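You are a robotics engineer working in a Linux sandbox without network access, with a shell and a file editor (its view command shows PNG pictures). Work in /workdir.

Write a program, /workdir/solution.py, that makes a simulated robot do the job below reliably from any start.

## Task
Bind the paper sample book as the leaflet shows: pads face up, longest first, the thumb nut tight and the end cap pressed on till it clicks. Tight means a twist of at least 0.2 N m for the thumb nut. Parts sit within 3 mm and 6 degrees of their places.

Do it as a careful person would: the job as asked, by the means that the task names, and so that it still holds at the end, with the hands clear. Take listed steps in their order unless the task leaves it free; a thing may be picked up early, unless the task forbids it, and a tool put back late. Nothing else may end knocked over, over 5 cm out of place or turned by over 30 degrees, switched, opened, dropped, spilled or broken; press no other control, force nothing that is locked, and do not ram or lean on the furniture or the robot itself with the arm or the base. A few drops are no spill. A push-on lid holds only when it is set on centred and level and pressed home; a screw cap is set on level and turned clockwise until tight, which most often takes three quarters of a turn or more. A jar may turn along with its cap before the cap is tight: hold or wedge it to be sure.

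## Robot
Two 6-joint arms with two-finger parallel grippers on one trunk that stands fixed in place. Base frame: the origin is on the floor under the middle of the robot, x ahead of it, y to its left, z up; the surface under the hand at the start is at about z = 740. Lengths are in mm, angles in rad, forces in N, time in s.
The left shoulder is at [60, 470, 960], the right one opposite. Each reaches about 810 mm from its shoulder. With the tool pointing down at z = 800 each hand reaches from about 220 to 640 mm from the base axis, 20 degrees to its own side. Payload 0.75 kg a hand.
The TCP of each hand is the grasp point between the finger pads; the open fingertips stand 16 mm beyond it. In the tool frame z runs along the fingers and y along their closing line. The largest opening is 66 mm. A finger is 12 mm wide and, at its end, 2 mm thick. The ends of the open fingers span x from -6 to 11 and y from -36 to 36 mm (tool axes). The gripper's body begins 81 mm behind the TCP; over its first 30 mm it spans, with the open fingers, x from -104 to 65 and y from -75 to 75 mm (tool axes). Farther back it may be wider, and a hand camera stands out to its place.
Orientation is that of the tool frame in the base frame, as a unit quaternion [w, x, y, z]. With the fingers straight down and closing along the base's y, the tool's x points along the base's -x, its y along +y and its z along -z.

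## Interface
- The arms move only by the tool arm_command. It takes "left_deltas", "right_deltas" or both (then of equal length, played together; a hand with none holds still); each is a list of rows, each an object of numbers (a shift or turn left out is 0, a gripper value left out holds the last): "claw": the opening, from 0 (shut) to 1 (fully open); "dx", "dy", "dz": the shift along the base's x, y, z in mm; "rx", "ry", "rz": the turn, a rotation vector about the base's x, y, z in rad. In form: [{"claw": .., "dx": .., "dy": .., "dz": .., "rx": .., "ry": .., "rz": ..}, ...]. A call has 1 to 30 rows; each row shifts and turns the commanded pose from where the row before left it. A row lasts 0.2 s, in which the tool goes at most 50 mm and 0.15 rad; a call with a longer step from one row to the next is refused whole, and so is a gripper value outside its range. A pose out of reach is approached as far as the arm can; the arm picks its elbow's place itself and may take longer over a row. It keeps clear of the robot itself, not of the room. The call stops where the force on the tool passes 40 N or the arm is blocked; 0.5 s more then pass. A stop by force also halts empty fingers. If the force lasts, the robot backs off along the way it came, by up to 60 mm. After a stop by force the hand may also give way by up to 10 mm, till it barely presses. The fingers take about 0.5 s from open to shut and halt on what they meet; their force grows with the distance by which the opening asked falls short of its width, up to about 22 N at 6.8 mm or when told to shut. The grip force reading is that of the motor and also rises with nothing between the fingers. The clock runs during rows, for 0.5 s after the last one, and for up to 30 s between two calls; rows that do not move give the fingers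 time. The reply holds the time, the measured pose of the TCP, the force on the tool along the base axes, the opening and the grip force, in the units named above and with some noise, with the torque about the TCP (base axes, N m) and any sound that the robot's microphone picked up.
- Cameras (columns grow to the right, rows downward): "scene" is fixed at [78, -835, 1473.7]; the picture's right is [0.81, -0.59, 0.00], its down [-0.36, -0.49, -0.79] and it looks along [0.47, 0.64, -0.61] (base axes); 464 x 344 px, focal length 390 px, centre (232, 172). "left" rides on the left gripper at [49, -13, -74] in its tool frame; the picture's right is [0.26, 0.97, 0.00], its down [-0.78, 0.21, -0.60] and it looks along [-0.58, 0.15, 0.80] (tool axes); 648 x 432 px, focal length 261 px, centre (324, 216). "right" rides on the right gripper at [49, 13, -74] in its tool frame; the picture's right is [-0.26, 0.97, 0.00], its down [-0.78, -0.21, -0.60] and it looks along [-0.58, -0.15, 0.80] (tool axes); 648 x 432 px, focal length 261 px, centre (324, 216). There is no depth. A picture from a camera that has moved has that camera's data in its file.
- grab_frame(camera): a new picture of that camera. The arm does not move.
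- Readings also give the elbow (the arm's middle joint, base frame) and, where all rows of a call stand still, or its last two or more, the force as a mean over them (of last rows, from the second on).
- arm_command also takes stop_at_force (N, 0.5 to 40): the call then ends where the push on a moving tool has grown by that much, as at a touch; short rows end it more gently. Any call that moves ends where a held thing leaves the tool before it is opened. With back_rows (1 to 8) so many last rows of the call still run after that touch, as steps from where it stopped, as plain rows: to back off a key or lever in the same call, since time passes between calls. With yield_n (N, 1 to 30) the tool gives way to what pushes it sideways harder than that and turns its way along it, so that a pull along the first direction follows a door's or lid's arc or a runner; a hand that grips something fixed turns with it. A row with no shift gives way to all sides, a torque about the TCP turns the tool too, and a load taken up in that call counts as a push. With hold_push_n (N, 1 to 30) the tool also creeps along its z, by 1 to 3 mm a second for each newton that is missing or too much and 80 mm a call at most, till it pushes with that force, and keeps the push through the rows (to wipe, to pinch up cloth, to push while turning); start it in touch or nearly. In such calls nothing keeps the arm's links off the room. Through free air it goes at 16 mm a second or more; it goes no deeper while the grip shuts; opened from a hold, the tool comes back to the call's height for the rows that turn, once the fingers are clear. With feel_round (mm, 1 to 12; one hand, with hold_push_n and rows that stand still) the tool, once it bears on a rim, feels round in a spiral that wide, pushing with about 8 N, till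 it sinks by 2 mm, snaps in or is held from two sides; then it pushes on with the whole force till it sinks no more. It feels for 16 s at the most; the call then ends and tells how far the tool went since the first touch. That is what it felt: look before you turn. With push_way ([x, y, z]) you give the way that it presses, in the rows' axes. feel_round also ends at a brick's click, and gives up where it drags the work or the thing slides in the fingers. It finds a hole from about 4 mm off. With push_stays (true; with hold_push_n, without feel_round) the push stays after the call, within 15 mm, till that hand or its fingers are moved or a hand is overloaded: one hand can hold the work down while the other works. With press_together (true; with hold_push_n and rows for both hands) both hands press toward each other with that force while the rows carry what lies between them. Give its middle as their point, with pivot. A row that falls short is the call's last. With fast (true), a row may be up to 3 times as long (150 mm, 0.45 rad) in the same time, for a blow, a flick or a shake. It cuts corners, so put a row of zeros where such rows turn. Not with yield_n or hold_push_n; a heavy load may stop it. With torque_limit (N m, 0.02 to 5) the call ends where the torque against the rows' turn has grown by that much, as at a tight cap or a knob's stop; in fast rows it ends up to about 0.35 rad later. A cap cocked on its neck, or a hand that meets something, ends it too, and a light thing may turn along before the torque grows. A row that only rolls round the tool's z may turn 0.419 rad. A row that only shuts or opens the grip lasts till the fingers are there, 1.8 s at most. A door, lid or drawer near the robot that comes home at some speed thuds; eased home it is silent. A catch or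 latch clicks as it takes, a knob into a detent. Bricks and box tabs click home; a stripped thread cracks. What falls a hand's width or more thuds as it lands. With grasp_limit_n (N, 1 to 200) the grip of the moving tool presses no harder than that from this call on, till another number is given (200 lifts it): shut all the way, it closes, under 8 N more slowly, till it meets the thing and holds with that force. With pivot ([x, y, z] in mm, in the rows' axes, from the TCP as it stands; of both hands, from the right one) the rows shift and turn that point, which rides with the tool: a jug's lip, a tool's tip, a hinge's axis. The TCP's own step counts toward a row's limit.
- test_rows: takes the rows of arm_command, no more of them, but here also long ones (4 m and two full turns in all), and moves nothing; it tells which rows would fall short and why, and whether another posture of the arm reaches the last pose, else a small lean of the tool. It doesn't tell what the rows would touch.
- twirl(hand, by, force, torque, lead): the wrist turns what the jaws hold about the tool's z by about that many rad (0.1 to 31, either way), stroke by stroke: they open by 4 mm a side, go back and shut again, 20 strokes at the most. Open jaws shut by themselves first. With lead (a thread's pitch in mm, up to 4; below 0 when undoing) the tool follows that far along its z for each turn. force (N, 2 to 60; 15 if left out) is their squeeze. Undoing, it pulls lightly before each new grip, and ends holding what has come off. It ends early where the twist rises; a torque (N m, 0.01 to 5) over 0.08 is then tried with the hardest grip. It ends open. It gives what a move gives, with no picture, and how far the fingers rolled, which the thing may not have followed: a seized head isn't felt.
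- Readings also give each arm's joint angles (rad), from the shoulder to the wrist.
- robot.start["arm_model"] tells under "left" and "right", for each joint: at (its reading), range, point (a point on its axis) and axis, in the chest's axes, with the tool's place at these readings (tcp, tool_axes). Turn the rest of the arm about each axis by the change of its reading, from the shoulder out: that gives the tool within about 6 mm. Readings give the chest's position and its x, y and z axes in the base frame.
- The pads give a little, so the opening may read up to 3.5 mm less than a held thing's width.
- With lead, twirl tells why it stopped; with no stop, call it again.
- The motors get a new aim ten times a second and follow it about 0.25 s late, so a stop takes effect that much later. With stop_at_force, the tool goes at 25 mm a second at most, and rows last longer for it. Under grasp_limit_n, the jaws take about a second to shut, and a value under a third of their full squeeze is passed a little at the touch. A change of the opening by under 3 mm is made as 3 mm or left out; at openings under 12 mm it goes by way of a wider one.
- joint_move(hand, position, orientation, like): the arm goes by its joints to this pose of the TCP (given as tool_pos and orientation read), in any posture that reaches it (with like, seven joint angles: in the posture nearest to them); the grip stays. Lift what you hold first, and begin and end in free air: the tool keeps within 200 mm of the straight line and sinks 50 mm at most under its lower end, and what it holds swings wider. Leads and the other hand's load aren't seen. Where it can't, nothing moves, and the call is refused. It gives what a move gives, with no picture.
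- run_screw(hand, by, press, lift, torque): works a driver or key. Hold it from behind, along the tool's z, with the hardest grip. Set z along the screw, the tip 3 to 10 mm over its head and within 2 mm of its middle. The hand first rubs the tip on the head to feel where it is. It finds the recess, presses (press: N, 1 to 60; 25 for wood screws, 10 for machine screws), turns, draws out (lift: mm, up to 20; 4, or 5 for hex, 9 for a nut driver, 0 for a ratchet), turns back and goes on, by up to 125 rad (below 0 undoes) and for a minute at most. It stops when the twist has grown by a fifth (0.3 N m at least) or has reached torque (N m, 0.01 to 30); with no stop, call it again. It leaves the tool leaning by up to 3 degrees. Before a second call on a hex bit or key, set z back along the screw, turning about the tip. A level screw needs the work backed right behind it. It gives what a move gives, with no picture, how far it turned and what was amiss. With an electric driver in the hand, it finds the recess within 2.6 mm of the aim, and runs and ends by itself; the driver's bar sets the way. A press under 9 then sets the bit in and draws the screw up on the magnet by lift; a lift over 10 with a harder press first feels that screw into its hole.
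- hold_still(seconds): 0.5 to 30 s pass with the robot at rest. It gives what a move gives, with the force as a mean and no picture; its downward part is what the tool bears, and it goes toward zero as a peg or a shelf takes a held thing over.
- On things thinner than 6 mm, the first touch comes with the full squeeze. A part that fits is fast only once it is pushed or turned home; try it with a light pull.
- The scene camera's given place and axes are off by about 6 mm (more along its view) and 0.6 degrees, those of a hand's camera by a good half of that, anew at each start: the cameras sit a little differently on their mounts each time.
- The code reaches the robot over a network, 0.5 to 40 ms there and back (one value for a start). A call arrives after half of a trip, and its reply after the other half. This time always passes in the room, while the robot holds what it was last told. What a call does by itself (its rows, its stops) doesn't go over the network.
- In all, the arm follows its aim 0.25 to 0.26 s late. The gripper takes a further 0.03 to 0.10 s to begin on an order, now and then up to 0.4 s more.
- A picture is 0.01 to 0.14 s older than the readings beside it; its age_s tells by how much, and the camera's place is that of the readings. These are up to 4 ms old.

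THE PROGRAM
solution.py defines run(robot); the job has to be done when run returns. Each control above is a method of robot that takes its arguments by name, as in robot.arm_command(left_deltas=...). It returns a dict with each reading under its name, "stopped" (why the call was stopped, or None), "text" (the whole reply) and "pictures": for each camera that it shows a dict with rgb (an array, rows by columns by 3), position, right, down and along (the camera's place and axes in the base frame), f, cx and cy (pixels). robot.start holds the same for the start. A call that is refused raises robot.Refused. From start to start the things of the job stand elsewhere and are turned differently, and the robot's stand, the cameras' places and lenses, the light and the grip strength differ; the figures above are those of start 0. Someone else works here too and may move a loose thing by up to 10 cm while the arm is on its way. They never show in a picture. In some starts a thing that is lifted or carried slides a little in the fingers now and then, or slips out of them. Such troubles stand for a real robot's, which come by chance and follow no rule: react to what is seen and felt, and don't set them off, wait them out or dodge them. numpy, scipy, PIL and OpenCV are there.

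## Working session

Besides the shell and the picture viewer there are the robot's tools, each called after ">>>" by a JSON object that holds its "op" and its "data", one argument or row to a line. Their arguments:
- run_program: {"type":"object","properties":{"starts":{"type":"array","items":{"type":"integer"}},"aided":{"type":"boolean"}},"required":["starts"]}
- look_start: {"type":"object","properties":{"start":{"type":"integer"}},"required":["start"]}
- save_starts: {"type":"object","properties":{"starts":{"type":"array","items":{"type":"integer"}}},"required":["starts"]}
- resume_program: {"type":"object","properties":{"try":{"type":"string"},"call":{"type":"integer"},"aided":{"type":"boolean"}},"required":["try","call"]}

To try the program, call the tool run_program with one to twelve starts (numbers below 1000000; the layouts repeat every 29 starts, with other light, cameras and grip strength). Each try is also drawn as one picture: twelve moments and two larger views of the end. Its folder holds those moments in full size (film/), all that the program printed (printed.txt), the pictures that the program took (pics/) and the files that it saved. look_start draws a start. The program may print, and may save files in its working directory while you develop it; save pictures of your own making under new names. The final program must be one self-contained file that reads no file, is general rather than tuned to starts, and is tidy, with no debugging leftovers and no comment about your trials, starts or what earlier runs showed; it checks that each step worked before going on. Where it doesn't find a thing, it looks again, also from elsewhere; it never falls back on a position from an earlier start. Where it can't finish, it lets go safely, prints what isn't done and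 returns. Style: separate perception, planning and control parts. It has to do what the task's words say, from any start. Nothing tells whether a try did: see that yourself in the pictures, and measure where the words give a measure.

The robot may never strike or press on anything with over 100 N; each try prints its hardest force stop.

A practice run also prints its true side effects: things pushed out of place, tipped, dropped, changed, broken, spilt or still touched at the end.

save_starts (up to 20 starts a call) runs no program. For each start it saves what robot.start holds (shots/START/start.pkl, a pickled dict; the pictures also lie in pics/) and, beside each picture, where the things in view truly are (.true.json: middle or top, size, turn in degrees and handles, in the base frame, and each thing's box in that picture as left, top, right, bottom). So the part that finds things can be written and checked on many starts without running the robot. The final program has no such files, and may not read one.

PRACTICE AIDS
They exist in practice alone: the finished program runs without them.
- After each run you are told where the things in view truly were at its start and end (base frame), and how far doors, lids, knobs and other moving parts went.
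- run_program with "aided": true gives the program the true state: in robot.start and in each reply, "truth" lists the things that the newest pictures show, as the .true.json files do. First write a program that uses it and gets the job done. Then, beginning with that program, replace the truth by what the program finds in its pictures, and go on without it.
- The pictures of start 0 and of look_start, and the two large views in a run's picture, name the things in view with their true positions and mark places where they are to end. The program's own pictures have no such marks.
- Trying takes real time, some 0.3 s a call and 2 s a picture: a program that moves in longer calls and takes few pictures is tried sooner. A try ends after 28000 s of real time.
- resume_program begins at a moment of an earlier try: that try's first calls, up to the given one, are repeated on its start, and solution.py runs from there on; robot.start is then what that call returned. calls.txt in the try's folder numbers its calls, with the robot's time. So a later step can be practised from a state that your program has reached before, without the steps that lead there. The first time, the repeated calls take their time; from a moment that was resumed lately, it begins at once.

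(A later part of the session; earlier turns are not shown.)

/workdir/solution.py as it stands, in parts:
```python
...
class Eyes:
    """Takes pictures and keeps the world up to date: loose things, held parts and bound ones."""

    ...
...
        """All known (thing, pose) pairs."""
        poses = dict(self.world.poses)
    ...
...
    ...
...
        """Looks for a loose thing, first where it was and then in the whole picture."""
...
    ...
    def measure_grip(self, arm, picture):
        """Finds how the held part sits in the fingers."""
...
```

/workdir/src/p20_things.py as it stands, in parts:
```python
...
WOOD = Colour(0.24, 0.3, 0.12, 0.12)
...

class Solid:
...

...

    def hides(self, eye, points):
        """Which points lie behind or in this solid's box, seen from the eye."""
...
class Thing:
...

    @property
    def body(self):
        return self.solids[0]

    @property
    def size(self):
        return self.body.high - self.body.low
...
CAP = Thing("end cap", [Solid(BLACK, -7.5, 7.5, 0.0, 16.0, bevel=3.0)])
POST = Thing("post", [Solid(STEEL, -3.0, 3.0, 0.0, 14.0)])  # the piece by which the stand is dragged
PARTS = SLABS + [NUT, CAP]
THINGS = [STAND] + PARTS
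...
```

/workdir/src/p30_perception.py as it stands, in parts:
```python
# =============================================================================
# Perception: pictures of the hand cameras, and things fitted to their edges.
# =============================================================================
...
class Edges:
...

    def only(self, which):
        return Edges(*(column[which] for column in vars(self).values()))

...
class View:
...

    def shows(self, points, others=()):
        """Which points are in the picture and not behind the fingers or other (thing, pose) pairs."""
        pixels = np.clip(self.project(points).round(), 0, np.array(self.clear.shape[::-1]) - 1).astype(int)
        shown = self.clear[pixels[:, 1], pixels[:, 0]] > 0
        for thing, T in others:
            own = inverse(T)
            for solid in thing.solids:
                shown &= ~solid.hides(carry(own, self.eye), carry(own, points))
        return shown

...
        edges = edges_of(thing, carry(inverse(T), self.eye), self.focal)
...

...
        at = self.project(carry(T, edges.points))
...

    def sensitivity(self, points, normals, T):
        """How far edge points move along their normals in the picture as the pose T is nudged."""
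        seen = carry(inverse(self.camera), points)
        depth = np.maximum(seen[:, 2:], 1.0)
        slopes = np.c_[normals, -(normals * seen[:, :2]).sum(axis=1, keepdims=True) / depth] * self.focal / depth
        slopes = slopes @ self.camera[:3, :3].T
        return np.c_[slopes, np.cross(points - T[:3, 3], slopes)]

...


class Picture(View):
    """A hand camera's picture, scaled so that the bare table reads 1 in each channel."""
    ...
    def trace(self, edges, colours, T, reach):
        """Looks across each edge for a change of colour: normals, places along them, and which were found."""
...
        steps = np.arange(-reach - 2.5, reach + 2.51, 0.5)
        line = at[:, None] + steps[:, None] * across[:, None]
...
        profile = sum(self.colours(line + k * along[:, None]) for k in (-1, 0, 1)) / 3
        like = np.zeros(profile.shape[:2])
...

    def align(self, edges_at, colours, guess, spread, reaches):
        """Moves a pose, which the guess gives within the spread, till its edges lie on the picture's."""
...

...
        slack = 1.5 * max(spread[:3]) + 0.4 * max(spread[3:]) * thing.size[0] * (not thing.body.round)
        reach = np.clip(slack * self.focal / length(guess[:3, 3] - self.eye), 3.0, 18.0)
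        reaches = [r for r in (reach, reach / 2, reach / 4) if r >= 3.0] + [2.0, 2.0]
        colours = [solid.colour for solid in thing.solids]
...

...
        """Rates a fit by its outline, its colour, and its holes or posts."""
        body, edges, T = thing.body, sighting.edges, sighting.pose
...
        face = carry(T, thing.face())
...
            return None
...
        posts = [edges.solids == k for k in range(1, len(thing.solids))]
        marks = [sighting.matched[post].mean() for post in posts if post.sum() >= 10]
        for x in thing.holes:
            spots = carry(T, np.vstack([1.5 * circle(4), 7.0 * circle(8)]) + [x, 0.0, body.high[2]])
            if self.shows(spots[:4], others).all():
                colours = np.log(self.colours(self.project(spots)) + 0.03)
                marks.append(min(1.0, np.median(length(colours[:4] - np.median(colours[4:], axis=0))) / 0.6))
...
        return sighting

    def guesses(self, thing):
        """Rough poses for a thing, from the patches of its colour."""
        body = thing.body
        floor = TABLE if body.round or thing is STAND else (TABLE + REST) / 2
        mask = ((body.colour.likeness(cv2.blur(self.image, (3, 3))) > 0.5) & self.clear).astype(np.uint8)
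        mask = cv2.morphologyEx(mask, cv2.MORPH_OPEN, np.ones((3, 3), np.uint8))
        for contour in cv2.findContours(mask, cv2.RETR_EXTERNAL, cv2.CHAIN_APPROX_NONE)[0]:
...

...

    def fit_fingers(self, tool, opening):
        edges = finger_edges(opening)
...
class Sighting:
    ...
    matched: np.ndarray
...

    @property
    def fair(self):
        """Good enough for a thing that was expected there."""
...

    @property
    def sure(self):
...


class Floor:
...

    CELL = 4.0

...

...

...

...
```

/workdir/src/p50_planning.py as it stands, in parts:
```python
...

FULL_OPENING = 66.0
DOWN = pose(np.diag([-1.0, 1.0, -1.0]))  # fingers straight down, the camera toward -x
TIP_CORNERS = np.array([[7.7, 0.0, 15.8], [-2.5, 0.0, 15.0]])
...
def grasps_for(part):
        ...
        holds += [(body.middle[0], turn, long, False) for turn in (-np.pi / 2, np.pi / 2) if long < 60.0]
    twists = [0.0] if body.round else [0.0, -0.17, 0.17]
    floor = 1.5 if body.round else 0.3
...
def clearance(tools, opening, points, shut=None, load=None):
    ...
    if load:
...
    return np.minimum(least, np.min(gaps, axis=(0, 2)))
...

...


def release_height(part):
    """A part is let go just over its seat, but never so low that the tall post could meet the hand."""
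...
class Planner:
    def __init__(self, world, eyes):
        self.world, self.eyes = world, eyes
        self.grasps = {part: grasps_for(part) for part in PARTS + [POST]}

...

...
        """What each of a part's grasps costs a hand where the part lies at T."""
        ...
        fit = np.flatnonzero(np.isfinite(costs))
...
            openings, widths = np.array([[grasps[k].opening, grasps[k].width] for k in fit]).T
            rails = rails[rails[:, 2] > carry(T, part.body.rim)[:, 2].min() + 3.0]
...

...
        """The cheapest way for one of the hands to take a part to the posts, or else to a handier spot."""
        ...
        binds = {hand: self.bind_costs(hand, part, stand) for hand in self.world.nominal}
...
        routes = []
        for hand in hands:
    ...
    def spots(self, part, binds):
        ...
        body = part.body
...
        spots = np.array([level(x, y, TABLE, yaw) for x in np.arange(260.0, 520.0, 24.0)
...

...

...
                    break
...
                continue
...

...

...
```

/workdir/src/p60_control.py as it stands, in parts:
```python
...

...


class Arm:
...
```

```bash
cd /workdir && python3 - <<'E'
p='src/p30_perception.py';s=open(p).read()
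a=s.index('    def shows(self');b=s.index('class Picture(View)')
s=s[:a]+'''    def shows(self, points, others=()):
        """Which points are in the picture and not behind the fingers or other (thing, pose) pairs."""
        pixels = np.clip(self.project(points).round(), 0, np.array(self.clear.shape[::-1]) - 1).astype(int)
        shown = self.clear[pixels[:, 1], pixels[:, 0]] > 0
        for thing, T in others:
            own = inverse(T)
            for solid in thing.solids:
                shown &= ~solid.hides(carry(own, self.eye), carry(own, points))
        return shown

    def edges(self, thing, T, screens):
        """The edges of a thing at T that are in view, and their share of its outline."""
        edges = edges_of(thing, carry(inverse(T), self.eye), self.focal)
        shown = self.shows(carry(T, edges.points), screens(T))
        return edges.only(shown), shown[edges.outline].mean()

    def normals(self, edges, T):
        """The edges' pixels, and the outward normals there."""
        at = self.project(carry(T, edges.points))
        across = unit(self.project(carry(T, edges.points + 0.2 * edges.tangents)) - at)[:, ::-1] * [1.0, -1.0]
        outward = self.project(carry(T, edges.points + 0.2 * edges.outward)) - at
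        return at, across * np.sign((outward * across).sum(axis=1))[:, None]

    def sensitivity(self, points, normals, T):
        """How far edge points move along their normals in the picture as the pose T is nudged."""
        seen = carry(inverse(self.camera), points)
        depth = np.maximum(seen[:, 2:], 1.0)
        slopes = np.c_[normals, -(normals * seen[:, :2]).sum(axis=1, keepdims=True) / depth] * self.focal / depth
        slopes = slopes @ self.camera[:3, :3].T
        return np.c_[slopes, np.cross(points - T[:3, 3], slopes)]

    def doubt(self, thing, T, screens):
        """How poorly this view would place a level thing at T, in mm."""
        edges, share = self.edges(thing, T, screens)
        J = self.sensitivity(carry(T, edges.points), self.normals(edges, T)[1], T)
        weights = TRUST[edges.kinds] * np.where(edges.solids > 0, 0.3, 1.0) / EDGE_NOISE ** 2
        prior = np.diag(np.array([10.0, 10.0, 3.0, 0.01, 0.01, 0.001 if thing.body.round else 0.1]) ** -2.0)
        spread = np.diag(np.linalg.inv(J.T @ (J * weights[:, None]) + prior))
        return np.sqrt(spread[:2].sum() + 0.1 * spread[2] + 30.0 ** 2 * spread[5]) + 0.5 * (1.0 - share) ** 2


'''+s[b:]
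a=s.index('        at = self.project(carry(T, edges.points))\n        along = unit');b=s.index('        steps = np.arange(-reach')
s=s[:a]+'        at, across = self.normals(edges, T)\n'+s[b:]
s=s.replace("        along *= np.where(edges.kinds == HOLE, 0.3, 1.0)[:, None]\n","        along = across[:, ::-1] * [1.0, -1.0] * np.where(edges.kinds == HOLE, 0.3, 1.0)[:, None]\n")
a=s.rindex('    def sensitivity(');b=s.index('    def align(')
s=s[:a]+s[b:]
s=s.replace('''    def only(self, which):
''','''    @property
    def outline(self):
        return (self.kinds <= FOOT) & (self.solids == 0)

    def only(self, which):
''')
a=s.index('    def fit(self');b=s.index('    def fit_fingers(')
s=s[:a]+'''    def fit(self, thing, guess, spread, screens):
        """Fits a thing near a guess of its pose; screens gives what may hide it at a pose."""
        slack = 1.5 * max(spread[:3]) + 0.4 * max(spread[3:]) * thing.size[0] * (not thing.body.round)
        reach = np.clip(slack * self.focal / length(guess[:3, 3] - self.eye), 3.0, 18.0)
        reaches = [r for r in (reach, reach / 2, reach / 4) if r >= 3.0] + [2.0, 2.0]
        colours = [solid.colour for solid in thing.solids]
        sighting = self.align(lambda T: self.edges(thing, T, screens)[0], colours, guess, spread, reaches)
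        return sighting and self.judge(thing, sighting, screens)

    def judge(self, thing, sighting, screens):
        """Rates a fit by its outline, its colour, and its holes or posts."""
        body, edges, T = thing.body, sighting.edges, sighting.pose
        others = screens(T)
        face = carry(T, thing.face())
        face = face[self.shows(face, others)]
        if edges.outline.sum() < 8 or len(face) < 3:
            return None
        fill = body.colour.likeness(self.colours(self.project(face))).mean()
        rim = edges.points[edges.outline]
        around = carry(T, rim + 5.0 * unit((rim - body.middle) / thing.size * [1, 1, 0.3]))
        sighting.spill = body.colour.likeness(self.colours(self.project(around))).mean()
        sighting.share = self.edges(thing, T, screens)[1]
        sighting.score = sighting.matched[edges.outline].mean() * min(1.0, fill / 0.8)
        posts = [edges.solids == k for k in range(1, len(thing.solids))]
        marks = [sighting.matched[post].mean() for post in posts if post.sum() >= 10]
        for x in thing.holes:
            spots = carry(T, np.vstack([1.5 * circle(4), 7.0 * circle(8)]) + [x, 0.0, body.high[2]])
            if self.shows(spots[:4], others).all():
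                colours = np.log(self.colours(self.project(spots)) + 0.03)
                marks.append(min(1.0, np.median(length(colours[:4] - np.median(colours[4:], axis=0))) / 0.6))
        plain = not (thing.holes or posts)
        sighting.marks = (sighting.score * (1.0 - sighting.spill)) ** 3 if plain else min(marks, default=0.0)
        return sighting

    def guesses(self, thing):
        """Rough poses for a thing, from the patches of its colour."""
        body = thing.body
        floor = TABLE if body.round or thing is STAND else (TABLE + REST) / 2
        mask = ((body.colour.likeness(cv2.blur(self.image, (3, 3))) > 0.5) & self.clear).astype(np.uint8)
        mask = cv2.morphologyEx(mask, cv2.MORPH_OPEN, np.ones((3, 3), np.uint8))
        for contour in cv2.findContours(mask, cv2.RETR_EXTERNAL, cv2.CHAIN_APPROX_NONE)[0]:
            spots = self.cast(contour[:, 0], floor + 0.7 * thing.size[2])[:, :2].astype(np.float32)
            centre, sides, angle = cv2.minAreaRect(spots)
            filled = cv2.contourArea(cv2.convexHull(spots)) / thing.size[:2].prod()
            if not (0.3 < filled < 2.5 and (WORK_AREA[0] < centre).all() and (centre < WORK_AREA[1]).all()):
                continue
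            for quarter in range(1 if body.round else 4):
                slack = thing.size[:2] - (sides[::-1] if quarter % 2 else sides)
                if (slack < -10.0 - 0.25 * thing.size[:2] - body.round * thing.size[2]).any():
                    continue
                middle = level(*centre, floor - body.low[2], np.radians(angle) + quarter * np.pi / 2)
                for dx, dy in product(*([0.0] if gap < 12.0 else [-gap / 2, gap / 2] for gap in slack)):
                    yield middle @ shift(dx - body.middle[0], dy)

    def search(self, thing, screens):
        """The best sure sighting of a thing anywhere in the picture, if there is one."""
        spread = [5.0, 5.0, 8.0] + [0.2 if thing is PLATE else 0.05] * 2 + [0.08]
        sure = []
        for guess in self.guesses(thing):
            if self.edges(thing, guess, screens)[1] > 0.3:
                sighting = self.fit(thing, guess, spread, screens)
                if sighting and sighting.sure and abs(sighting.pose[2, 3] - guess[2, 3]) < 45.0:
                    sure.append(sighting)
        return max(sure, key=lambda s: s.score * s.marks * (1.0 - s.spill), default=None)

'''+s[b:]
a=s.index('    share: float = 0.0')
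s=s[:a]+'''    share: float = 0.0  # of its outline that is in view
    score: float = 0.0  # for its outline and its colour
    spill: float = 0.0  # how much of its colour there is outside it
    marks: float = 0.0  # for its holes or posts

    @property
    def fair(self):
        """Good enough for a thing that was expected there."""
        return self.score > 0.55 and self.share > 0.12

    @property
    def sure(self):
        return self.score * (1.0 - self.spill) > 0.55 and self.share > 0.4 and self.marks > 0.45


class Floor:
    """A map of where the table has been seen bare."""

    CELL = 4.0

    def __init__(self):
        xs, ys = (np.arange(a - 60.0, b, self.CELL) for a, b in WORK_AREA.T)
        self.cells = np.stack(np.broadcast_arrays(xs[:, None], ys[None], TABLE), axis=-1)
        self.bare = np.zeros(self.cells.shape[:2], np.uint8)
        self.seen_from = np.full(self.bare.shape, 620.0)

    def note(self, picture):
        distance = length(self.cells - picture.eye)
        better = picture.shows(self.cells.reshape(-1, 3)).reshape(distance.shape) & (distance < self.seen_from)
        self.bare[better] = BARE.likeness(picture.colours(picture.project(self.cells)))[better] > 0.4
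        self.seen_from[better] = distance[better]

    def index(self, points):
        cell = ((points[..., :2] - self.cells[0, 0, :2]) / self.CELL).round().astype(int)
        return tuple(np.clip(cell[..., k], 0, self.bare.shape[k] - 1) for k in (0, 1))

    def room(self, points, obstacles):
        """Distance from each point to the nearest place that is not bare or holds an obstacle."""
        free = cv2.medianBlur(self.bare, 3)
        free[self.index(obstacles)] = 0
        return self.CELL * cv2.distanceTransform(free, cv2.DIST_L2, 5)[self.index(points)]
'''
s=s.replace('''    def fit_fingers(self''','''    def rails(self):
        """Points on the wooden rests in the picture."""
        wood = cv2.erode(((WOOD.likeness(cv2.blur(self.image, (3, 3))) > 0.5) & self.clear).astype(np.uint8), None)
        spots = self.cast(np.argwhere(wood[::2, ::2])[:, ::-1] * 2, REST - 1.0)
        return np.unique(np.round(spots / 3.0) * 3.0, axis=0) * [1, 1, 0] + REST * UP

    def fit_fingers(self''')
open(p,'w').write(s)
p='src/p20_things.py';s=open(p).read()
s=s.replace("BARE = Colour(0.0, 0.0, 0.05, 0.55)","BARE = Colour(0.0, 0.0, 0.06, 0.42)")
s=s.replace("PARTS = SLABS","POST = Thing(\"post\", [Solid(STEEL, -3.0, 3.0, 0.0, 14.0)])  # the piece by which the stand is dragged\nPARTS = SLABS")
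open(p,'w').write(s)
p='src/p50_planning.py';s=open(p).read()
s=s.replace("[0.0, -0.17, 0.17, -0.33, 0.33, -0.48, 0.48]","[0.0, -0.17, 0.17]")
s=s.replace("yaws = [0.0] if body.round and False else np.arange(12) * np.pi / 6","yaws = np.arange(12) * np.pi / 6")
s=s.replace("for part in PARTS}","for part in PARTS + [POST]}")
s+='''
    def pull(self, part):
        """For a part out of reach: a hand, its pose with the tips on the part's top, and the shift to make."""
        T = self.world.poses[part]
        top = carry(T, part.body.middle + part.size[2] / 2 * UP)
        hand = min(self.world.nominal, key=lambda h: length(top - self.world.nominal[h].base[:3, 3]))
        chain = self.world.chain(hand)
        toward = unit((chain.base[:3, 3] - top) * [1, 1, 0])
        across = unit(T[:3, 1] * [1, 1, 0]) * np.sign(T[:3, 1] @ toward)
        way = across if part.labelled and across @ toward > 0.5 else toward
        far = next((d for d in np.arange(10.0, 110.0, 10.0)
                    if self.pick_costs(hand, part, shift(*d * way) @ T).min() < 6.0), 110.0)
        tools = np.array([shift(*top) @ spin(2, np.arctan2(-toward[1], -toward[0])) @ spin(1, lean) @ DOWN
                          @ shift(*-TIP_CORNERS[0]) for lean in np.arange(-0.3, -0.91, -0.05)])
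        costs = strain(chain, tools) + strain(chain, shift(z=25.0) @ tools) + np.arange(len(tools)) * 0.1
        return (hand, tools[costs.argmin()], (far + 8.0) * way) if np.isfinite(costs.min()) else None

    def drag(self):
        """For a stand out of reach: a hand, its grasp on a post, the shift to make, and where the stand ends."""
        stand = self.world.poses[STAND]
        loose = self.obstacles([STAND, *self.eyes.bound], stand[:3, 3], 400.0)
        outline = STAND.body.rim[::4]
        options = []
        for x, way in product((0.0, POST_PITCH), circle(24)):
            T, cost = stand, 0.0
            for step in range(1, 26):
                tail = carry(T, np.array([x + 120.0, 0.0, 0.0]))
                post = carry(stand, np.array([x, 0.0, 0.0])) + 8.0 * step * way
                T = level(*post, np.arctan2(*(tail - post)[1::-1])) @ shift(-x)
                spots = carry(T, outline)
                swept = spots[STAND.body.outside(carry(inverse(stand), spots)) > 12.0]
                cost += 0.1 + 0.03 * (self.eyes.floor.room(swept, loose) < 3.0).sum()
                if min(length(T[:2, 3] - chain.base[:2, 3]) for chain in self.world.nominal.values()) < 572.0:
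                    options.append((cost + abs(wrap(heading(T) - heading(stand))), x, 8.0 * step * way, T))
                    break
        stack = max([20.0] + [T[2, 3] + part.size[2] + 3.0 for part, T in self.eyes.bound.items()])
        for _, x, step, T in sorted(options, key=lambda option: option[0])[:20]:
            if x > 0.0 and stack > SHORT_POST - 15.0:
                continue
            post, choices = stand @ shift(x, 0.0, stack), []
            for hand in self.world.nominal:
                costs = self.pick_costs(hand, POST, post) + self.pick_costs(hand, POST, shift(*step) @ post, touch=False)
                choices.append((costs.min(), hand, self.grasps[POST][costs.argmin()]))
            cost, hand, grasp = min(choices, key=lambda choice: choice[0])
            if cost < 20.0:
                return hand, post @ grasp.tool, step, T
        return None

    def path(self, arm, goal):
        """Postures by which an arm gets to a goal posture without touching anything."""
        chain, points = arm.chain, self.obstacles([arm.held])
        load = arm.held and (arm.held, arm.grip)

        def room(a, b):
            count = int(np.abs(b - a).max() / 0.07) + 2
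            tools = np.array([chain.tool(q) for q in np.linspace(a, b, count)])
            return clearance(tools, arm.opening, points, load=load).min()

        def raised(q, z):
            T = chain.tool(q)
            if T[2, 3] > z - 10.0:
                return q
            T[2, 3] = z
            T[:2, 3] += unit(chain.base[:2, 3] - T[:2, 3]) * max(0.0, 20.0 - chain.solve(T)[1])
            up = chain.solve(T)[0]
            return up if np.abs(up - q)[[3, 5]].max() < 0.8 else np.r_[up[:3], q[3:]]

        wanted = min(25.0, room(arm.q, arm.q) - 3.0, room(goal, goal) - 3.0)
        for z in (0.0, 840.0, 890.0, 930.0, 970.0, 1020.0):
            first, last = raised(arm.q, z), raised(goal, z)
            for way in ([first, goal], [last, goal], [first, last, goal]):
                way = [b for a, b in zip([arm.q] + way, way) if a is not b]
                if all(room(a, b) >= wanted for a, b in zip([arm.q] + way, way)):
                    return way
        return way

    def views(self, arm, thing, near, tools=None, wide=False):
        """Tool poses from which a hand sees a thing well, the best and nearest to the pose near first."""
        chain, T = arm.chain, self.world.poses[thing]
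        if tools is None:
            target = carry(T, np.array([14.0, 0.0, 50.0]) if thing is STAND else thing.body.middle)
            if near is not None and length(near[:2, 3] - target[:2]) < 90.0:
                target[:2] = (target[:2] + near[:2, 3]) / 2
            tools = np.array([sight(target, turn, lean, distance) for turn in np.arange(12) * np.pi / 6
                              for lean in (0.3, 0.0, -0.3) for distance in ((260.0, 330.0) if wide else (150.0, 200.0, 280.0))])
            tools = tools if near is None or wide else np.vstack([[backed(near, HOVER)], tools])
        q = arm.q if near is None else chain.solve(near)[0]
        costs = 0.1 * strain(chain, tools) + 0.1 * length((chain.solve(tools)[0] - q) * [2, 2, 2, 1, 1, 1])
        load = arm.held and (arm.held, arm.grip)
        points = self.obstacles([arm.held], T[:3, 3], 400.0)
        view, rated = self.eyes.view(arm), []
        for k in np.argsort(costs)[:30]:
            if np.isfinite(costs[k]) and clearance(tools[k], arm.opening, points, load=load)[0] > 14.0:
                view.camera = tools[k] @ self.world.mounts[arm.hand]
                rated.append((costs[k] + view.doubt(thing, T, self.eyes.screens(thing, arm, tools[k])), k))
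        return [tools[k] for _, k in sorted(rated)]

    def sweep(self, shifted=0.0):
        """Hands and tool poses from which the whole table is seen, strip by strip."""
        rows = (280.0, 410.0, 540.0, 680.0)
        for hand, y, xs in (("left", 230.0, rows), ("right", -110.0, rows[::-1]), ("right", -460.0, rows)):
            for x in xs:
                target = np.array([x + shifted, y + shifted, TABLE])
                tools = np.array([sight(target, shifted / 150.0, lean, 340.0, 0.2) for lean in np.arange(0.2, -0.7, -0.1)])
                costs = strain(self.world.chain(hand), tools) + 0.15 * np.arange(len(tools))
                if np.isfinite(costs.min()):
                    yield hand, tools[costs.argmin()]
'''
s=s.replace('''def release_height(''','''def sight(target, turn, lean, distance, angle=0.3):
    """A tool pose whose camera has the target at a distance, and at an angle from the fingers' direction."""
    ahead = np.array([49.0 - distance * np.sin(angle), 0.0, -75.0 + distance * np.cos(angle)])
    return shift(*target) @ spin(2, turn) @ spin(1, lean) @ DOWN @ shift(*-ahead)


def release_height(''')
s=s.replace("def pick_costs(self, hand, part, T, rails=np.zeros((0, 3))):","def pick_costs(self, hand, part, T, rails=np.zeros((0, 3)), touch=True):")
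s=s.replace("        if len(fit):\n","        if len(fit) and touch:\n")
s=s.replace('''        gaps.append(outside((load[0].body.low, load[0].body.high), carry(inverse(load[1]), seen)))''','''        gaps.append(load[0].body.outside(carry(inverse(load[1]), seen)))''')
open(p,'w').write(s)
p='src/p20_things.py';s=open(p).read()
s=s.replace('''    def hides(self''','''    def outside(self, points):
        """How far points lie outside this solid's box."""
        return np.maximum(self.low - points, points - self.high).max(axis=-1)

    def hides(self''')
open(p,'w').write(s)
p='src/p60_control.py';s=open(p).read()
s=s.replace("FULL_OPENING = 66.0\n","")
a=s.index('    def learn(');b=s.index('    def move(')
s=s[:a]+'''    def learn(self, before, aim, way):
        """Updates the friction model from where a free move has ended."""
        far = np.abs(self.q - before)[:5].sum()
        for j, doubt in enumerate(self.lag_doubt):
            doubt += np.diag([0.0004 + 0.008 * far, 0.0001 + 0.003 * far * (j in (1, 2))]) ** 2
            if way[j]:
                h = np.array([1.0, way[j]])
                variance = h @ doubt @ h + 0.0012 ** 2
                surprise = np.clip(aim[j] - self.q[j] - h @ self.lag[j], -3.0 * variance ** 0.5, 3.0 * variance ** 0.5)
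                gain = doubt @ h / variance
                self.lag[j] += gain * surprise
                doubt -= np.outer(gain, h @ doubt)
        self.lag[:, 1] = np.clip(self.lag[:, 1], 0.4 * FRICTION[:, 1], 2.0 * FRICTION[:, 1])

    def swing(self, q, splits=2):
        """Goes by the joints to a posture; this also sets the commanded pose anew."""
        way = np.where(np.abs(q - self.q) > 0.02, np.sign(q - self.q), 0.0)
        aim = np.clip(self.aim(q, way), *self.nominal.limits.T)
        command = self.nominal.tool(aim)
        x, y, z, w = Rotation.from_matrix(command[:3, :3]).as_quat().tolist()
        try:
            self.read(self.robot.joint_move(hand=self.hand, position=command[:3, 3].tolist(), orientation=[w, x, y, z],
                                            like=self.nominal.reading(aim)))
        except self.robot.Refused:
            if not splits:
                raise
            return self.swing((self.q + q) / 2, splits - 1) and self.swing(q, splits - 1)
        self.synced = not self.reply["stopped"]
        self.command = command if self.synced else self.nominal.tool(self.q)
        self.lag_doubt += np.diag([0.002, 0.001]) ** 2
        return self.synced

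'''+s[b:]
s=s.replace('''        # Per joint: how far the command lies beyond the joint at rest, and the half width of its friction band.
        self.lag = np.array([[0.0, 2.5], [-16.0, 17.0], [-4.0, 5.0], [0.0, 3.5], [-2.0, 4.5], [0.0, 3.5]]) * 1e-3
''','''        self.lag = FRICTION.copy()
''')
s=s.replace('''ROW_TIME = 0.2
''','''ROW_TIME = 0.2
# Per joint: how far the command lies beyond the joint at rest, and the half width of its friction band.
FRICTION = np.array([[0.0, 2.5], [-16.0, 17.0], [-4.0, 5.0], [0.0, 3.5], [-2.0, 4.5], [0.0, 3.5]]) * 1e-3
''')
s=s.replace('''        self.command = self.nominal.tool(self.q)

    def read''','''        self.command, self.synced = self.nominal.tool(self.q), False

    def read''')
s=s.replace('''                self.command = self.nominal.tool(self.q)
                return False''','''                self.command, self.synced = self.nominal.tool(self.q), False
                return False''')
s=s.replace("**options) and free:","**options) and free and self.synced:")
s=s.replace("np.abs(np.diff(path, axis=0)) > 1e-4,","np.abs(np.diff(path, axis=0)) > 3e-4 / count,")
open(p,'w').write(s)
E
cat > src/p45_eyes.py <<'E'


class Eyes:
    """Takes pictures and keeps the world up to date: loose things, held parts and bound ones."""

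    def __init__(self, robot, world, arms):
        self.robot, self.world, self.arms = robot, world, arms
        self.bound = {}  # part: its pose on the stand
        self.floor = Floor()
        self.shots, self.whites, self.read_mounts = {}, {}, {}
        for hand, arm in arms.items():
            shot = self.shots[hand] = robot.start["pictures"][hand]
            self.read_mounts[hand] = world.mounts[hand] = inverse(arm.nominal.tool(arm.q)) @ self.read_camera(shot)

    @staticmethod
    def read_camera(shot):
        return from_axes([shot["right"], shot["down"], shot["along"]], shot["position"])

    def places(self):
        """All known (thing, pose) pairs."""
        poses = dict(self.world.poses)
        if STAND in poses:
            poses.update({part: poses[STAND] @ T for part, T in self.bound.items()})
        poses.update({arm.held: arm.tool() @ arm.grip for arm in self.arms.values() if arm.held})
        return list(poses.items())

    def screens(self, thing, arm, tool=None):
        """Gives, for a pose of the thing, the things that may hide it from this arm's camera."""
        fixed = [(arm.held, (arm.tool() if tool is None else tool) @ arm.grip)] if arm.held not in (None, thing) else []
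        if thing is STAND:
            return lambda T: fixed + [(part, T @ seat) for part, seat in self.bound.items()]
        fixed += [(other, T) for other, T in self.places() if other is not thing and (other is STAND or other in self.bound)]
        return lambda T: fixed

    def view(self, arm):
        view = View(self.shots[arm.hand], arm.tool() @ self.world.mounts[arm.hand])
        view.mask_fingers(arm.tool(), arm.opening)
        return view

    def picture(self, arm):
        hand = arm.hand
        shot = self.robot.grab_frame(camera=hand)["pictures"][hand]
        arm.q = arm.angles_at(self.read_camera(shot) @ inverse(self.read_mounts[hand]), arm.q, 0.01)
        self.world.moved(hand, arm.q)
        picture = Picture(shot, self.world.camera(hand), self.whites.get(hand))
        if hand not in self.whites:
            fingers = picture.fit_fingers(arm.tool(), arm.opening)
            self.world.mounts[hand] = inverse(fingers.pose) @ picture.camera
            self.whites[hand] = picture.white
            picture.camera = self.world.camera(hand)
        picture.mask_fingers(arm.tool(), arm.opening)
        return picture

    def locate(self, arm, picture, thing, strict=False):
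        """Looks for a loose thing, first where it was and then in the whole picture."""
        world, screens, sighting = self.world, self.screens(thing, arm), None
        if thing in world.poses and picture.edges(thing, world.poses[thing], screens)[1] > 0.1:
            spread = world.spread(arm.hand, thing) + np.array([1.5] * 3 + [0.01] * 3)
            sighting = picture.fit(thing, world.poses[thing], np.minimum(spread, [12.0] * 3 + [0.15] * 3), screens)
        if not (sighting and (sighting.sure or sighting.score > 0.85)):
            sighting = picture.search(thing, screens) or sighting
        if not (sighting and (sighting.sure if strict else sighting.fair)):
            return False
        world.observe(arm.hand, thing, sighting)
        picture.camera = world.camera(arm.hand)
        return True

    def measure_grip(self, arm, picture):
        """Finds how the held part sits in the fingers."""
        part, tool = arm.held, arm.tool()
        turning = 0.02 if part.body.round else 0.06
        sightings = []
        for pitch in (0.0, 0.2, -0.2, 0.45):
            pivot = tool @ shift(*FINGERTIP)
            guess = pivot @ spin(1, pitch) @ inverse(pivot) @ tool @ arm.grip
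            sighting = picture.fit(part, guess, [2.5] * 3 + [turning] * 3, self.screens(part, arm))
            if sighting and sighting.fair:
                sightings.append(sighting)
                if sighting.score > 0.8:
                    break
        if sightings:
            arm.grip = inverse(tool) @ max(sightings, key=lambda s: s.score).pose
        return bool(sightings)
E
cat > src/p70_task.py <<'E'


# =============================================================================
# The job: each step is tried, checked, and tried again where it went wrong.
# =============================================================================

PARKED = {"left": shift(290.0, 500.0, 1000.0) @ DOWN, "right": shift(290.0, -500.0, 1000.0) @ DOWN}
THREAD_LEAD = 2.0


class Stuck(Exception):
    """The job cannot go on."""


class Binder:
    def __init__(self, robot):
        start = robot.start
        self.robot = robot
        self.world = World({hand: Chain(start["arm_model"][hand], start["chest position"]) for hand in PARKED})
        self.arms = {hand: Arm(robot, hand, self.world) for hand in PARKED}
        self.eyes = Eyes(robot, self.world, self.arms)
        self.planner = Planner(self.world, self.eyes)

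    # ----- getting about -----

    def travel(self, arm, tool):
        for q in self.planner.path(arm, arm.chain.solve(tool)[0]):
            if not arm.swing(q):
                return False
        return True

    def park(self, arm):
        if length(arm.tool()[:3, 3] - PARKED[arm.hand][:3, 3]) > 60.0:
            self.travel(arm, PARKED[arm.hand])

    def use(self, hand):
        """The arm to work with, once the other is out of its way."""
        for arm in self.arms.values():
            if arm.hand != hand:
                self.park(arm)
        return self.arms[hand]

    def let_go(self, arm, opening=FULL_OPENING):
        arm.set_opening(opening)
        arm.held = None

    # ----- finding things -----

    def sweep(self, wanted, shifted=0.0, whole=False):
        """Looks over the table, strip by strip, till the wanted things are found."""
        taken = []
        for hand, tool in self.planner.sweep(shifted):
            arm = self.use(hand)
            self.travel(arm, tool)
            picture = self.eyes.picture(arm)
            for thing in THINGS:
                if thing not in self.eyes.bound:
                    self.eyes.locate(arm, picture, thing, strict=True)
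            taken.append((arm, arm.q, picture))
            if not whole and all(thing in self.world.poses for thing in wanted):
                break
        for arm, q, picture in taken:
            picture.camera = arm.chain.tool(q) @ self.world.mounts[arm.hand]
            self.eyes.floor.note(picture)

    def find(self, thing):
        for shifted in (0.0, 60.0, -45.0):
            if thing not in self.world.poses:
                self.sweep([thing], shifted)
        if thing not in self.world.poses:
            raise Stuck(f"the {thing.name} is nowhere to be seen")

    def inspect(self, arm, thing, near=None):
        """Looks closely at a thing, and from farther off if it is not where it was; gives the picture."""
        if arm.opening < FULL_OPENING - 5.0:
            arm.set_opening(FULL_OPENING)
        tried = []
        for wide in (False, True, True):
            views = [T for T in self.planner.views(arm, thing, near, wide=wide)
                     if all(length(difference(T, other)[3:]) > 0.9 for other in tried)]
            if views:
                tried += views[:wide]
                self.travel(arm, views[0])
                picture = self.eyes.picture(arm)
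                if self.eyes.locate(arm, picture, thing, strict=wide):
                    return picture
        self.world.forget(thing)
        return None

    # ----- moving things -----

    def bring_stand(self):
        """Makes sure that a hand reaches the posts."""
        for _ in range(5):
            self.find(STAND)
            if any(self.planner.can_bind(hand, self.world.poses[STAND]) for hand in self.arms):
                return
            plan = self.planner.drag()
            if plan is None:
                break
            arm = self.use(plan[0])
            if self.inspect(arm, STAND, plan[1]):
                plan = self.planner.drag()
                if plan and plan[0] == arm.hand:
                    self.drag_stand(arm, *plan[1:])
        raise Stuck("the stand's posts are out of reach")

    def drag_stand(self, arm, tool, step, end):
        arm.set_opening(24.0)
        self.travel(arm, backed(tool, HOVER))
        arm.move(tool, 50.0)
        arm.set_opening(0.0)
        arm.move(shift(*step) @ arm.tool(), 40.0, free=False)
        arm.set_opening(24.0)
        arm.move(backed(arm.tool(), HOVER), free=False)
        self.world.put(STAND, end, [5.0, 5.0, 1.0, 0.01, 0.01, 0.15])
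        self.inspect(arm, STAND)

    def pull(self, part):
        """Draws a part that lies too far off nearer, with the fingertips on its top."""
        plan = self.planner.pull(part)
        if plan is None:
            raise Stuck(f"the {part.name} is out of reach")
        arm = self.use(plan[0])
        plan = self.inspect(arm, part, plan[1]) and self.planner.pull(part)
        if plan and plan[0] == arm.hand:
            _, tool, step = plan
            arm.set_opening(20.0)
            self.travel(arm, shift(z=25.0) @ tool)
            arm.move(shift(z=8.0) @ tool, 50.0)
            arm.move(shift(z=-2.5) @ tool, 30.0, free=False)
            arm.move(shift(*step - 2.5 * UP) @ tool, 40.0, free=False)
            arm.move(shift(z=30.0) @ arm.tool(), free=False)
            self.world.put(part, shift(*step) @ self.world.poses[part], [8.0, 8.0, 1.0, 0.01, 0.01, 0.1])
            self.inspect(arm, part)

    def pick(self, part, route):
        """Takes up a part after a last look at it; gives the route that then holds."""
        arm = self.use(route.hand)
        picture = self.inspect(arm, part, self.world.poses[part] @ route.grasp.tool)
        for _ in range(3):
            route = picture and self.planner.route(part, [arm.hand], picture.rails(), route.grasp)
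            if not route:
                return None
            tool = self.world.poses[part] @ route.grasp.tool
            gap = difference(backed(tool, HOVER), arm.tool())
            if length(gap[:3]) < 25.0 and length(gap[3:]) < 0.2:
                break
            self.travel(arm, backed(tool, HOVER))
            closer = self.eyes.picture(arm)
            if not self.eyes.locate(arm, closer, part):
                break
            picture = closer
        if route.grasp.opening < arm.opening - 3.0:
            arm.set_opening(route.grasp.opening)
        arm.move(backed(tool, 14.0))
        for _ in range(3):
            miss = arm.move(backed(tool, 7.0), 40.0)
            if length(miss[:2]) < 2.0:
                break
        arm.move(tool, 30.0, free=False)
        arm.set_opening(0.0)
        arm.held = part
        arm.grip = inverse(arm.tool()) @ self.world.poses[part] @ route.grasp.tool @ inverse(route.grasp.held)
        arm.grip[1, 3] = inverse(route.grasp.held)[1, 3]
        lay = self.world.poses[part]
        self.world.forget(part)
        if abs(arm.opening + 1.0 - route.grasp.width) < 3.5:
            arm.move(self.planner.lifted(arm), free=False)
            if self.holds(arm) and (self.eyes.measure_grip(arm, self.eyes.picture(arm)) or part is CAP):
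                return route
            if self.holds(arm):
                arm.move(tool, 40.0, free=False)
        self.let_go(arm, route.grasp.opening)
        arm.move(backed(tool, HOVER), free=False)
        self.world.put(part, lay, [8.0] * 3 + [0.1] * 3)
        return None

    def holds(self, arm):
        return arm.opening > min(arm.held.size[:2]) - 5.0

    def lose(self, arm):
        """The part has left the fingers, so it lies somewhere under the hand."""
        part, below = arm.held, arm.tool() @ arm.grip
        self.let_go(arm)
        self.world.put(part, level(*below[:2, 3], TABLE, heading(below)), World.UNKNOWN)

    def put_down(self, arm, spot):
        part = arm.held
        self.travel(arm, shift(z=35.0) @ spot @ inverse(arm.grip))
        if not self.holds(arm):
            return self.lose(arm)
        self.eyes.measure_grip(arm, self.eyes.picture(arm))
        arm.move(shift(z=10.0) @ spot @ inverse(arm.grip))
        arm.move(shift(z=0.3) @ spot @ inverse(arm.grip), 30.0, free=False)
        self.world.put(part, arm.tool() @ arm.grip, [3.0] * 3 + [0.03] * 3)
        self.let_go(arm, min(FULL_OPENING, arm.opening + 20.0))
        arm.move(backed(arm.tool(), HOVER), free=False)

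    # ----- binding -----

    def over_posts(self, arm, height, aside=(0.0, 0.0)):
        """The tool pose that has the held part in line with the posts, at a height over the base."""
        seat = self.world.poses[STAND] @ shift(*aside, height)
        if arm.held.body.round:
            tool = self.planner.upright(arm.hand, seat[:3, 3], 0.0)
            return tool @ shift(*-arm.grip[:3, 3])
        return seat @ inverse(arm.grip)

    def offset(self, arm):
        """The held part's pose in the stand's frame."""
        return inverse(self.world.poses[STAND]) @ arm.tool() @ arm.grip

    def aim(self, arm):
        """Sees the stand and the held part in one picture, from just beside the posts."""
        tools = np.array([self.over_posts(arm, TALL_POST + 24.0, far * way[:2]) for far in (30.0, 50.0, 70.0) for way in circle(8)])
        for tool in self.planner.views(arm, STAND, self.over_posts(arm, TALL_POST), tools)[:3]:
            self.travel(arm, tool)
            if not self.holds(arm):
                return False
            picture = self.eyes.picture(arm)
            self.eyes.measure_grip(arm, picture)
            before = self.world.poses[STAND]
            if self.eyes.locate(arm, picture, STAND):
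                return length(self.world.poses[STAND][:3, 3] - before[:3, 3]) < 20.0 or self.aim(arm)
        return False

    def line_up(self, arm, height):
        arm.move(self.over_posts(arm, height + 8.0))
        for allowed in (0.5, 0.6, 0.7, 0.8, 0.9, 1.0):
            arm.move(self.over_posts(arm, height), 30.0)
            if length(self.offset(arm)[:2, 3]) < allowed:
                break

    def sink(self, arm, height, speed=20.0):
        """Lowers the held part, looks, and tells whether it got down there."""
        arm.move(self.over_posts(arm, height), speed, free=False)
        self.eyes.measure_grip(arm, self.eyes.picture(arm))
        return self.offset(arm)[2, 3] < height + 2.2

    def thread(self, arm, part):
        """Brings a pad, the cover or the plate down both posts."""
        for _ in range(4):
            if not self.aim(arm):
                return False
            self.line_up(arm, TALL_POST + 3.5)
            if self.sink(arm, TALL_POST - 4.5):
                break
            arm.move(shift(z=15.0) @ arm.tool(), free=False)
        else:
            return False
        bottom = release_height(part)
        for k in range(6):
            arm.move(self.over_posts(arm, SHORT_POST + 4.0), 50.0, free=False)
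            if self.sink(arm, max(SHORT_POST - 5.0, bottom - 1.0)):
                break
        arm.move(self.over_posts(arm, bottom), 50.0, free=False)
        self.let_go(arm, min(FULL_OPENING, arm.opening + 20.0))
        self.eyes.bound[part] = shift(z=SEATS[part])
        arm.move(shift(z=TALL_POST + 15.0 - bottom) @ arm.tool(), 150.0, free=False)
        return self.check_seat(arm, part)

    def check_seat(self, arm, part):
        """Looks whether the part that was just let go lies in its place on the stand."""
        picture = self.inspect(arm, STAND)
        if picture:
            seat = self.world.poses[STAND] @ self.eyes.bound[part]
            sighting = picture.fit(part, seat, [2.0] * 3 + [0.03] * 3, self.eyes.screens(part, arm))
            if sighting and sighting.fair:
                miss = difference(sighting.pose, seat)
                if length(miss[:2]) < 2.0 and abs(miss[2]) < 3.0 and length(miss[3:]) < 0.08:
                    return True
        del self.eyes.bound[part]
        return False

    def screw_on(self, arm, part):
        raise Stuck("no nut yet")

    def press_on(self, arm, part):
        raise Stuck("no cap yet")

    def bind(self, part):
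        fit = {NUT: self.screw_on, CAP: self.press_on}.get(part, self.thread)
        for _ in range(12):
            self.bring_stand()
            self.find(part)
            route = self.planner.route(part, list(self.arms))
            if route is None:
                self.pull(part)
                continue
            route = self.pick(part, route)
            if route is None:
                continue
            arm = self.arms[route.hand]
            if route.spot is not None:
                self.put_down(arm, route.spot)
            elif fit(arm, part):
                return
            elif arm.held and not self.holds(arm):
                self.lose(arm)
            elif arm.held:
                raise Stuck("set aside")
        raise Stuck(f"the {part.name} would not go on")

    def work(self):
        self.sweep(THINGS, whole=True)
        for part in PARTS:
            self.bind(part)


def run(robot):
    binder = Binder(robot)
    try:
        binder.work()
    except Stuck as trouble:
        print("Not done:", trouble)
    for arm in binder.arms.values():
        binder.park(arm)
E
python3 - <<'E'
p='/workdir/src/p50_planning.py';s=open(p).read()
s=s.replace('''    def route(self, part, hands, rails=np.zeros((0, 3))):''','''    def route(self, part, hands, rails=np.zeros((0, 3)), favoured=None):''')
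s=s.replace('''        picks = {hand: self.pick_costs(hand, part, T, rails) for hand in hands}
''','''        bonus = [2.0 * (grasp is favoured) for grasp in self.grasps[part]]
        picks = {hand: self.pick_costs(hand, part, T, rails) - bonus for hand in hands}
''')
s=s.replace('''    def path(self''','''    def lifted(self, arm):
        """The tool pose that has a part just taken up in free air, off the posts if it hung on them."""
        tool, stand = arm.tool(), self.world.poses[STAND]
        posts = carry(inverse(tool @ arm.grip) @ stand, np.array([[0.0, 0.0, 0.0], [POST_PITCH, 0.0, 0.0]]))
        posts[:, 2] = 0.0
        if arm.held.body.outside(posts).min() < 0.0:
            return shift(z=stand[2, 3] + TALL_POST + 20.0 - (tool @ arm.grip)[2, 3]) @ tool
        for inward in (0.0, 6.0, 12.0):
            lifted = shift(*inward * unit(arm.chain.base[:2, 3] - tool[:2, 3]), 35.0) @ tool
            if np.isfinite(strain(arm.chain, lifted)):
                break
        return lifted

    def path(self''')
open(p,'w').write(s)
E
cat > dev/trace.py <<'E'


# ---- development only ----
import pickle as _pickle, time as _time, functools as _ft, traceback as _tb
np.set_printoptions(precision=2,suppress=True,linewidth=200)
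class Recorder:
    def __init__(s,robot):
        s._r=robot; s.start=robot.start; s.Refused=robot.Refused; s.log=[('start',{},robot.start,0.)]; s.t=0; s.notes=[]; s.moves=[]
    def __getattr__(s,name):
        f=getattr(s._r,name)
        def call(**kw):
            try: r=f(**kw)
            except s.Refused as e:
                s.log.append((name,kw,'refused: '+str(e),0)); note('REFUSED',name,str(e)[:150]); raise
            s.log.append((name,kw,r,_time.process_time())); s.t=r.get('time_s',s.t)
            ex=[l for l in r.get('text','').split('\n') if l and not l.startswith(('left','right','chest','time','stops so','truth'))]
            if ex and name!='grab_frame': note('!',name,*ex)
            return r
        return call
_R=None;_depth=[0]
def note(*a):
    _R.notes.append(f"{_R.t:6.1f} #{len(_R.log)-1:<4d}"+' '*_depth[0]+' '.join(_f(x) for x in a))
def _f(x):
    if isinstance(x,Thing): return x.name.split()[0]
    if isinstance(x,Arm): return x.hand[0].upper()
    if isinstance(x,Route): return f"route[{x.hand} c{x.cost:.1f} {_g(x.grasp)} {'' if x.spot is None else _f(x.spot)}]"
    if isinstance(x,Sighting): return f"sh{x.share:.2f} sc{x.score:.2f} sp{x.spill:.2f} mk{x.marks:.2f}"
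    if isinstance(x,Picture): return 'pic'
    if isinstance(x,np.ndarray) and x.shape==(4,4): return f"({x[0,3]:.1f},{x[1,3]:.1f},{x[2,3]:.1f} y{np.degrees(heading(x)):.1f} s{np.degrees(min(slope(x),np.pi-slope(x))):.1f})"
    if isinstance(x,float): return f"{x:.2f}"
    if isinstance(x,(list,tuple)): return '['+' '.join(_f(y) for y in x[:5])+']'
    return str(x)
def _g(g):
    d=-g.tool[:3,2];return f"x{g.tool[0,3]:.0f} lean{np.degrees(np.arcsin(g.tool[2,0])):.0f} turn{np.degrees(np.arctan2(-g.tool[0,1],g.tool[1,1])):.0f} w{g.width:.0f}"
def _wrap(cls,name,after=None,enter=True):
    f=getattr(cls,name,None)
    if f is None: return
    def g(self,*a,**k):
        if enter: note('>',name,*a)
        _depth[0]+=1
        try: r=f(self,*a,**k)
        finally: _depth[0]-=1
        x=after(self,r,*a,**k) if after else [r]
        if x is not None and (after or r is not None): note('<',name,*x)
        return r
    setattr(cls,name,g)
_D=np.array([1,1,1,57.3,57.3,57.3])
for _n in 'bind sweep inspect drag_stand pull pick lose put_down aim thread check_seat screw_on press_on set_aside turn_over reseat restore_stand final_check tighten'.split(): _wrap(Binder,_n)
_wrap(Binder,'line_up',lambda s,r,arm,*a,**k:[difference(s.offset(arm),np.eye(4))*_D],False)
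_wrap(Binder,'sink',lambda s,r,arm,h,*a,**k:[h,r,difference(s.offset(arm),np.eye(4))*_D if arm.held else ''],False)
_wrap(World,'observe',lambda s,r,hand,th,g:[hand[0],th,g,s.poses[th]],False)
_wrap(Arm,'set_opening',lambda s,r,o:[s,float(o),s.opening] if o==0 else None,False)
_wrap(Arm,'move',lambda s,r,goal,*a,**k:[s,goal,r*_D,s.reply[s.hand+'_force']],False)
_mg=Eyes.measure_grip
def _mg2(s,arm,pic,*a,**k):
    g0=arm.grip;r=_mg(s,arm,pic,*a,**k);note('grip',r,difference(inverse(g0)@arm.grip,np.eye(4))*_D,'tip',carry(inverse(arm.grip),FINGERTIP));return r
Eyes.measure_grip=_mg2
_ln=Arm.learn
def _ln2(s,before,aim,way):
    _R.moves.append((s.hand,len(_R.log)-1,before,aim,way,s.q,s.lag.copy()));_ln(s,before,aim,way)
Arm.learn=_ln2
_ft0=Picture.fit
def _ft2(s,thing,guess,spread,screens):
    r=_ft0(s,thing,guess,spread,screens)
    if _VERBOSE and r: note('  fit',thing,r,r.pose)
    return r
_VERBOSE=False
Picture.fit=_ft2
_run=run
def run(robot):
    global _R
    _R=Recorder(robot)
    try: _run(_R)
    except Exception: note(_tb.format_exc());print(_tb.format_exc()[-600:])
    finally:
        open('notes.txt','w').write('\n'.join(_R.notes)+'\n')
        _pickle.dump(_R.log,open('log.pkl','wb'));_pickle.dump(_R.moves,open('moves.pkl','wb'));print('cpu',round(_time.process_time()))
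E
cat > mk.sh <<'E'
#!/bin/bash
cd /workdir; cat src/p*.py dev/trace.py $1 > solution.py; python3 -m py_compile solution.py; python3 -m pyflakes solution.py 2>/dev/null | head
E
chmod +x mk.sh; ./mk.sh
```

```text
(no output)
```

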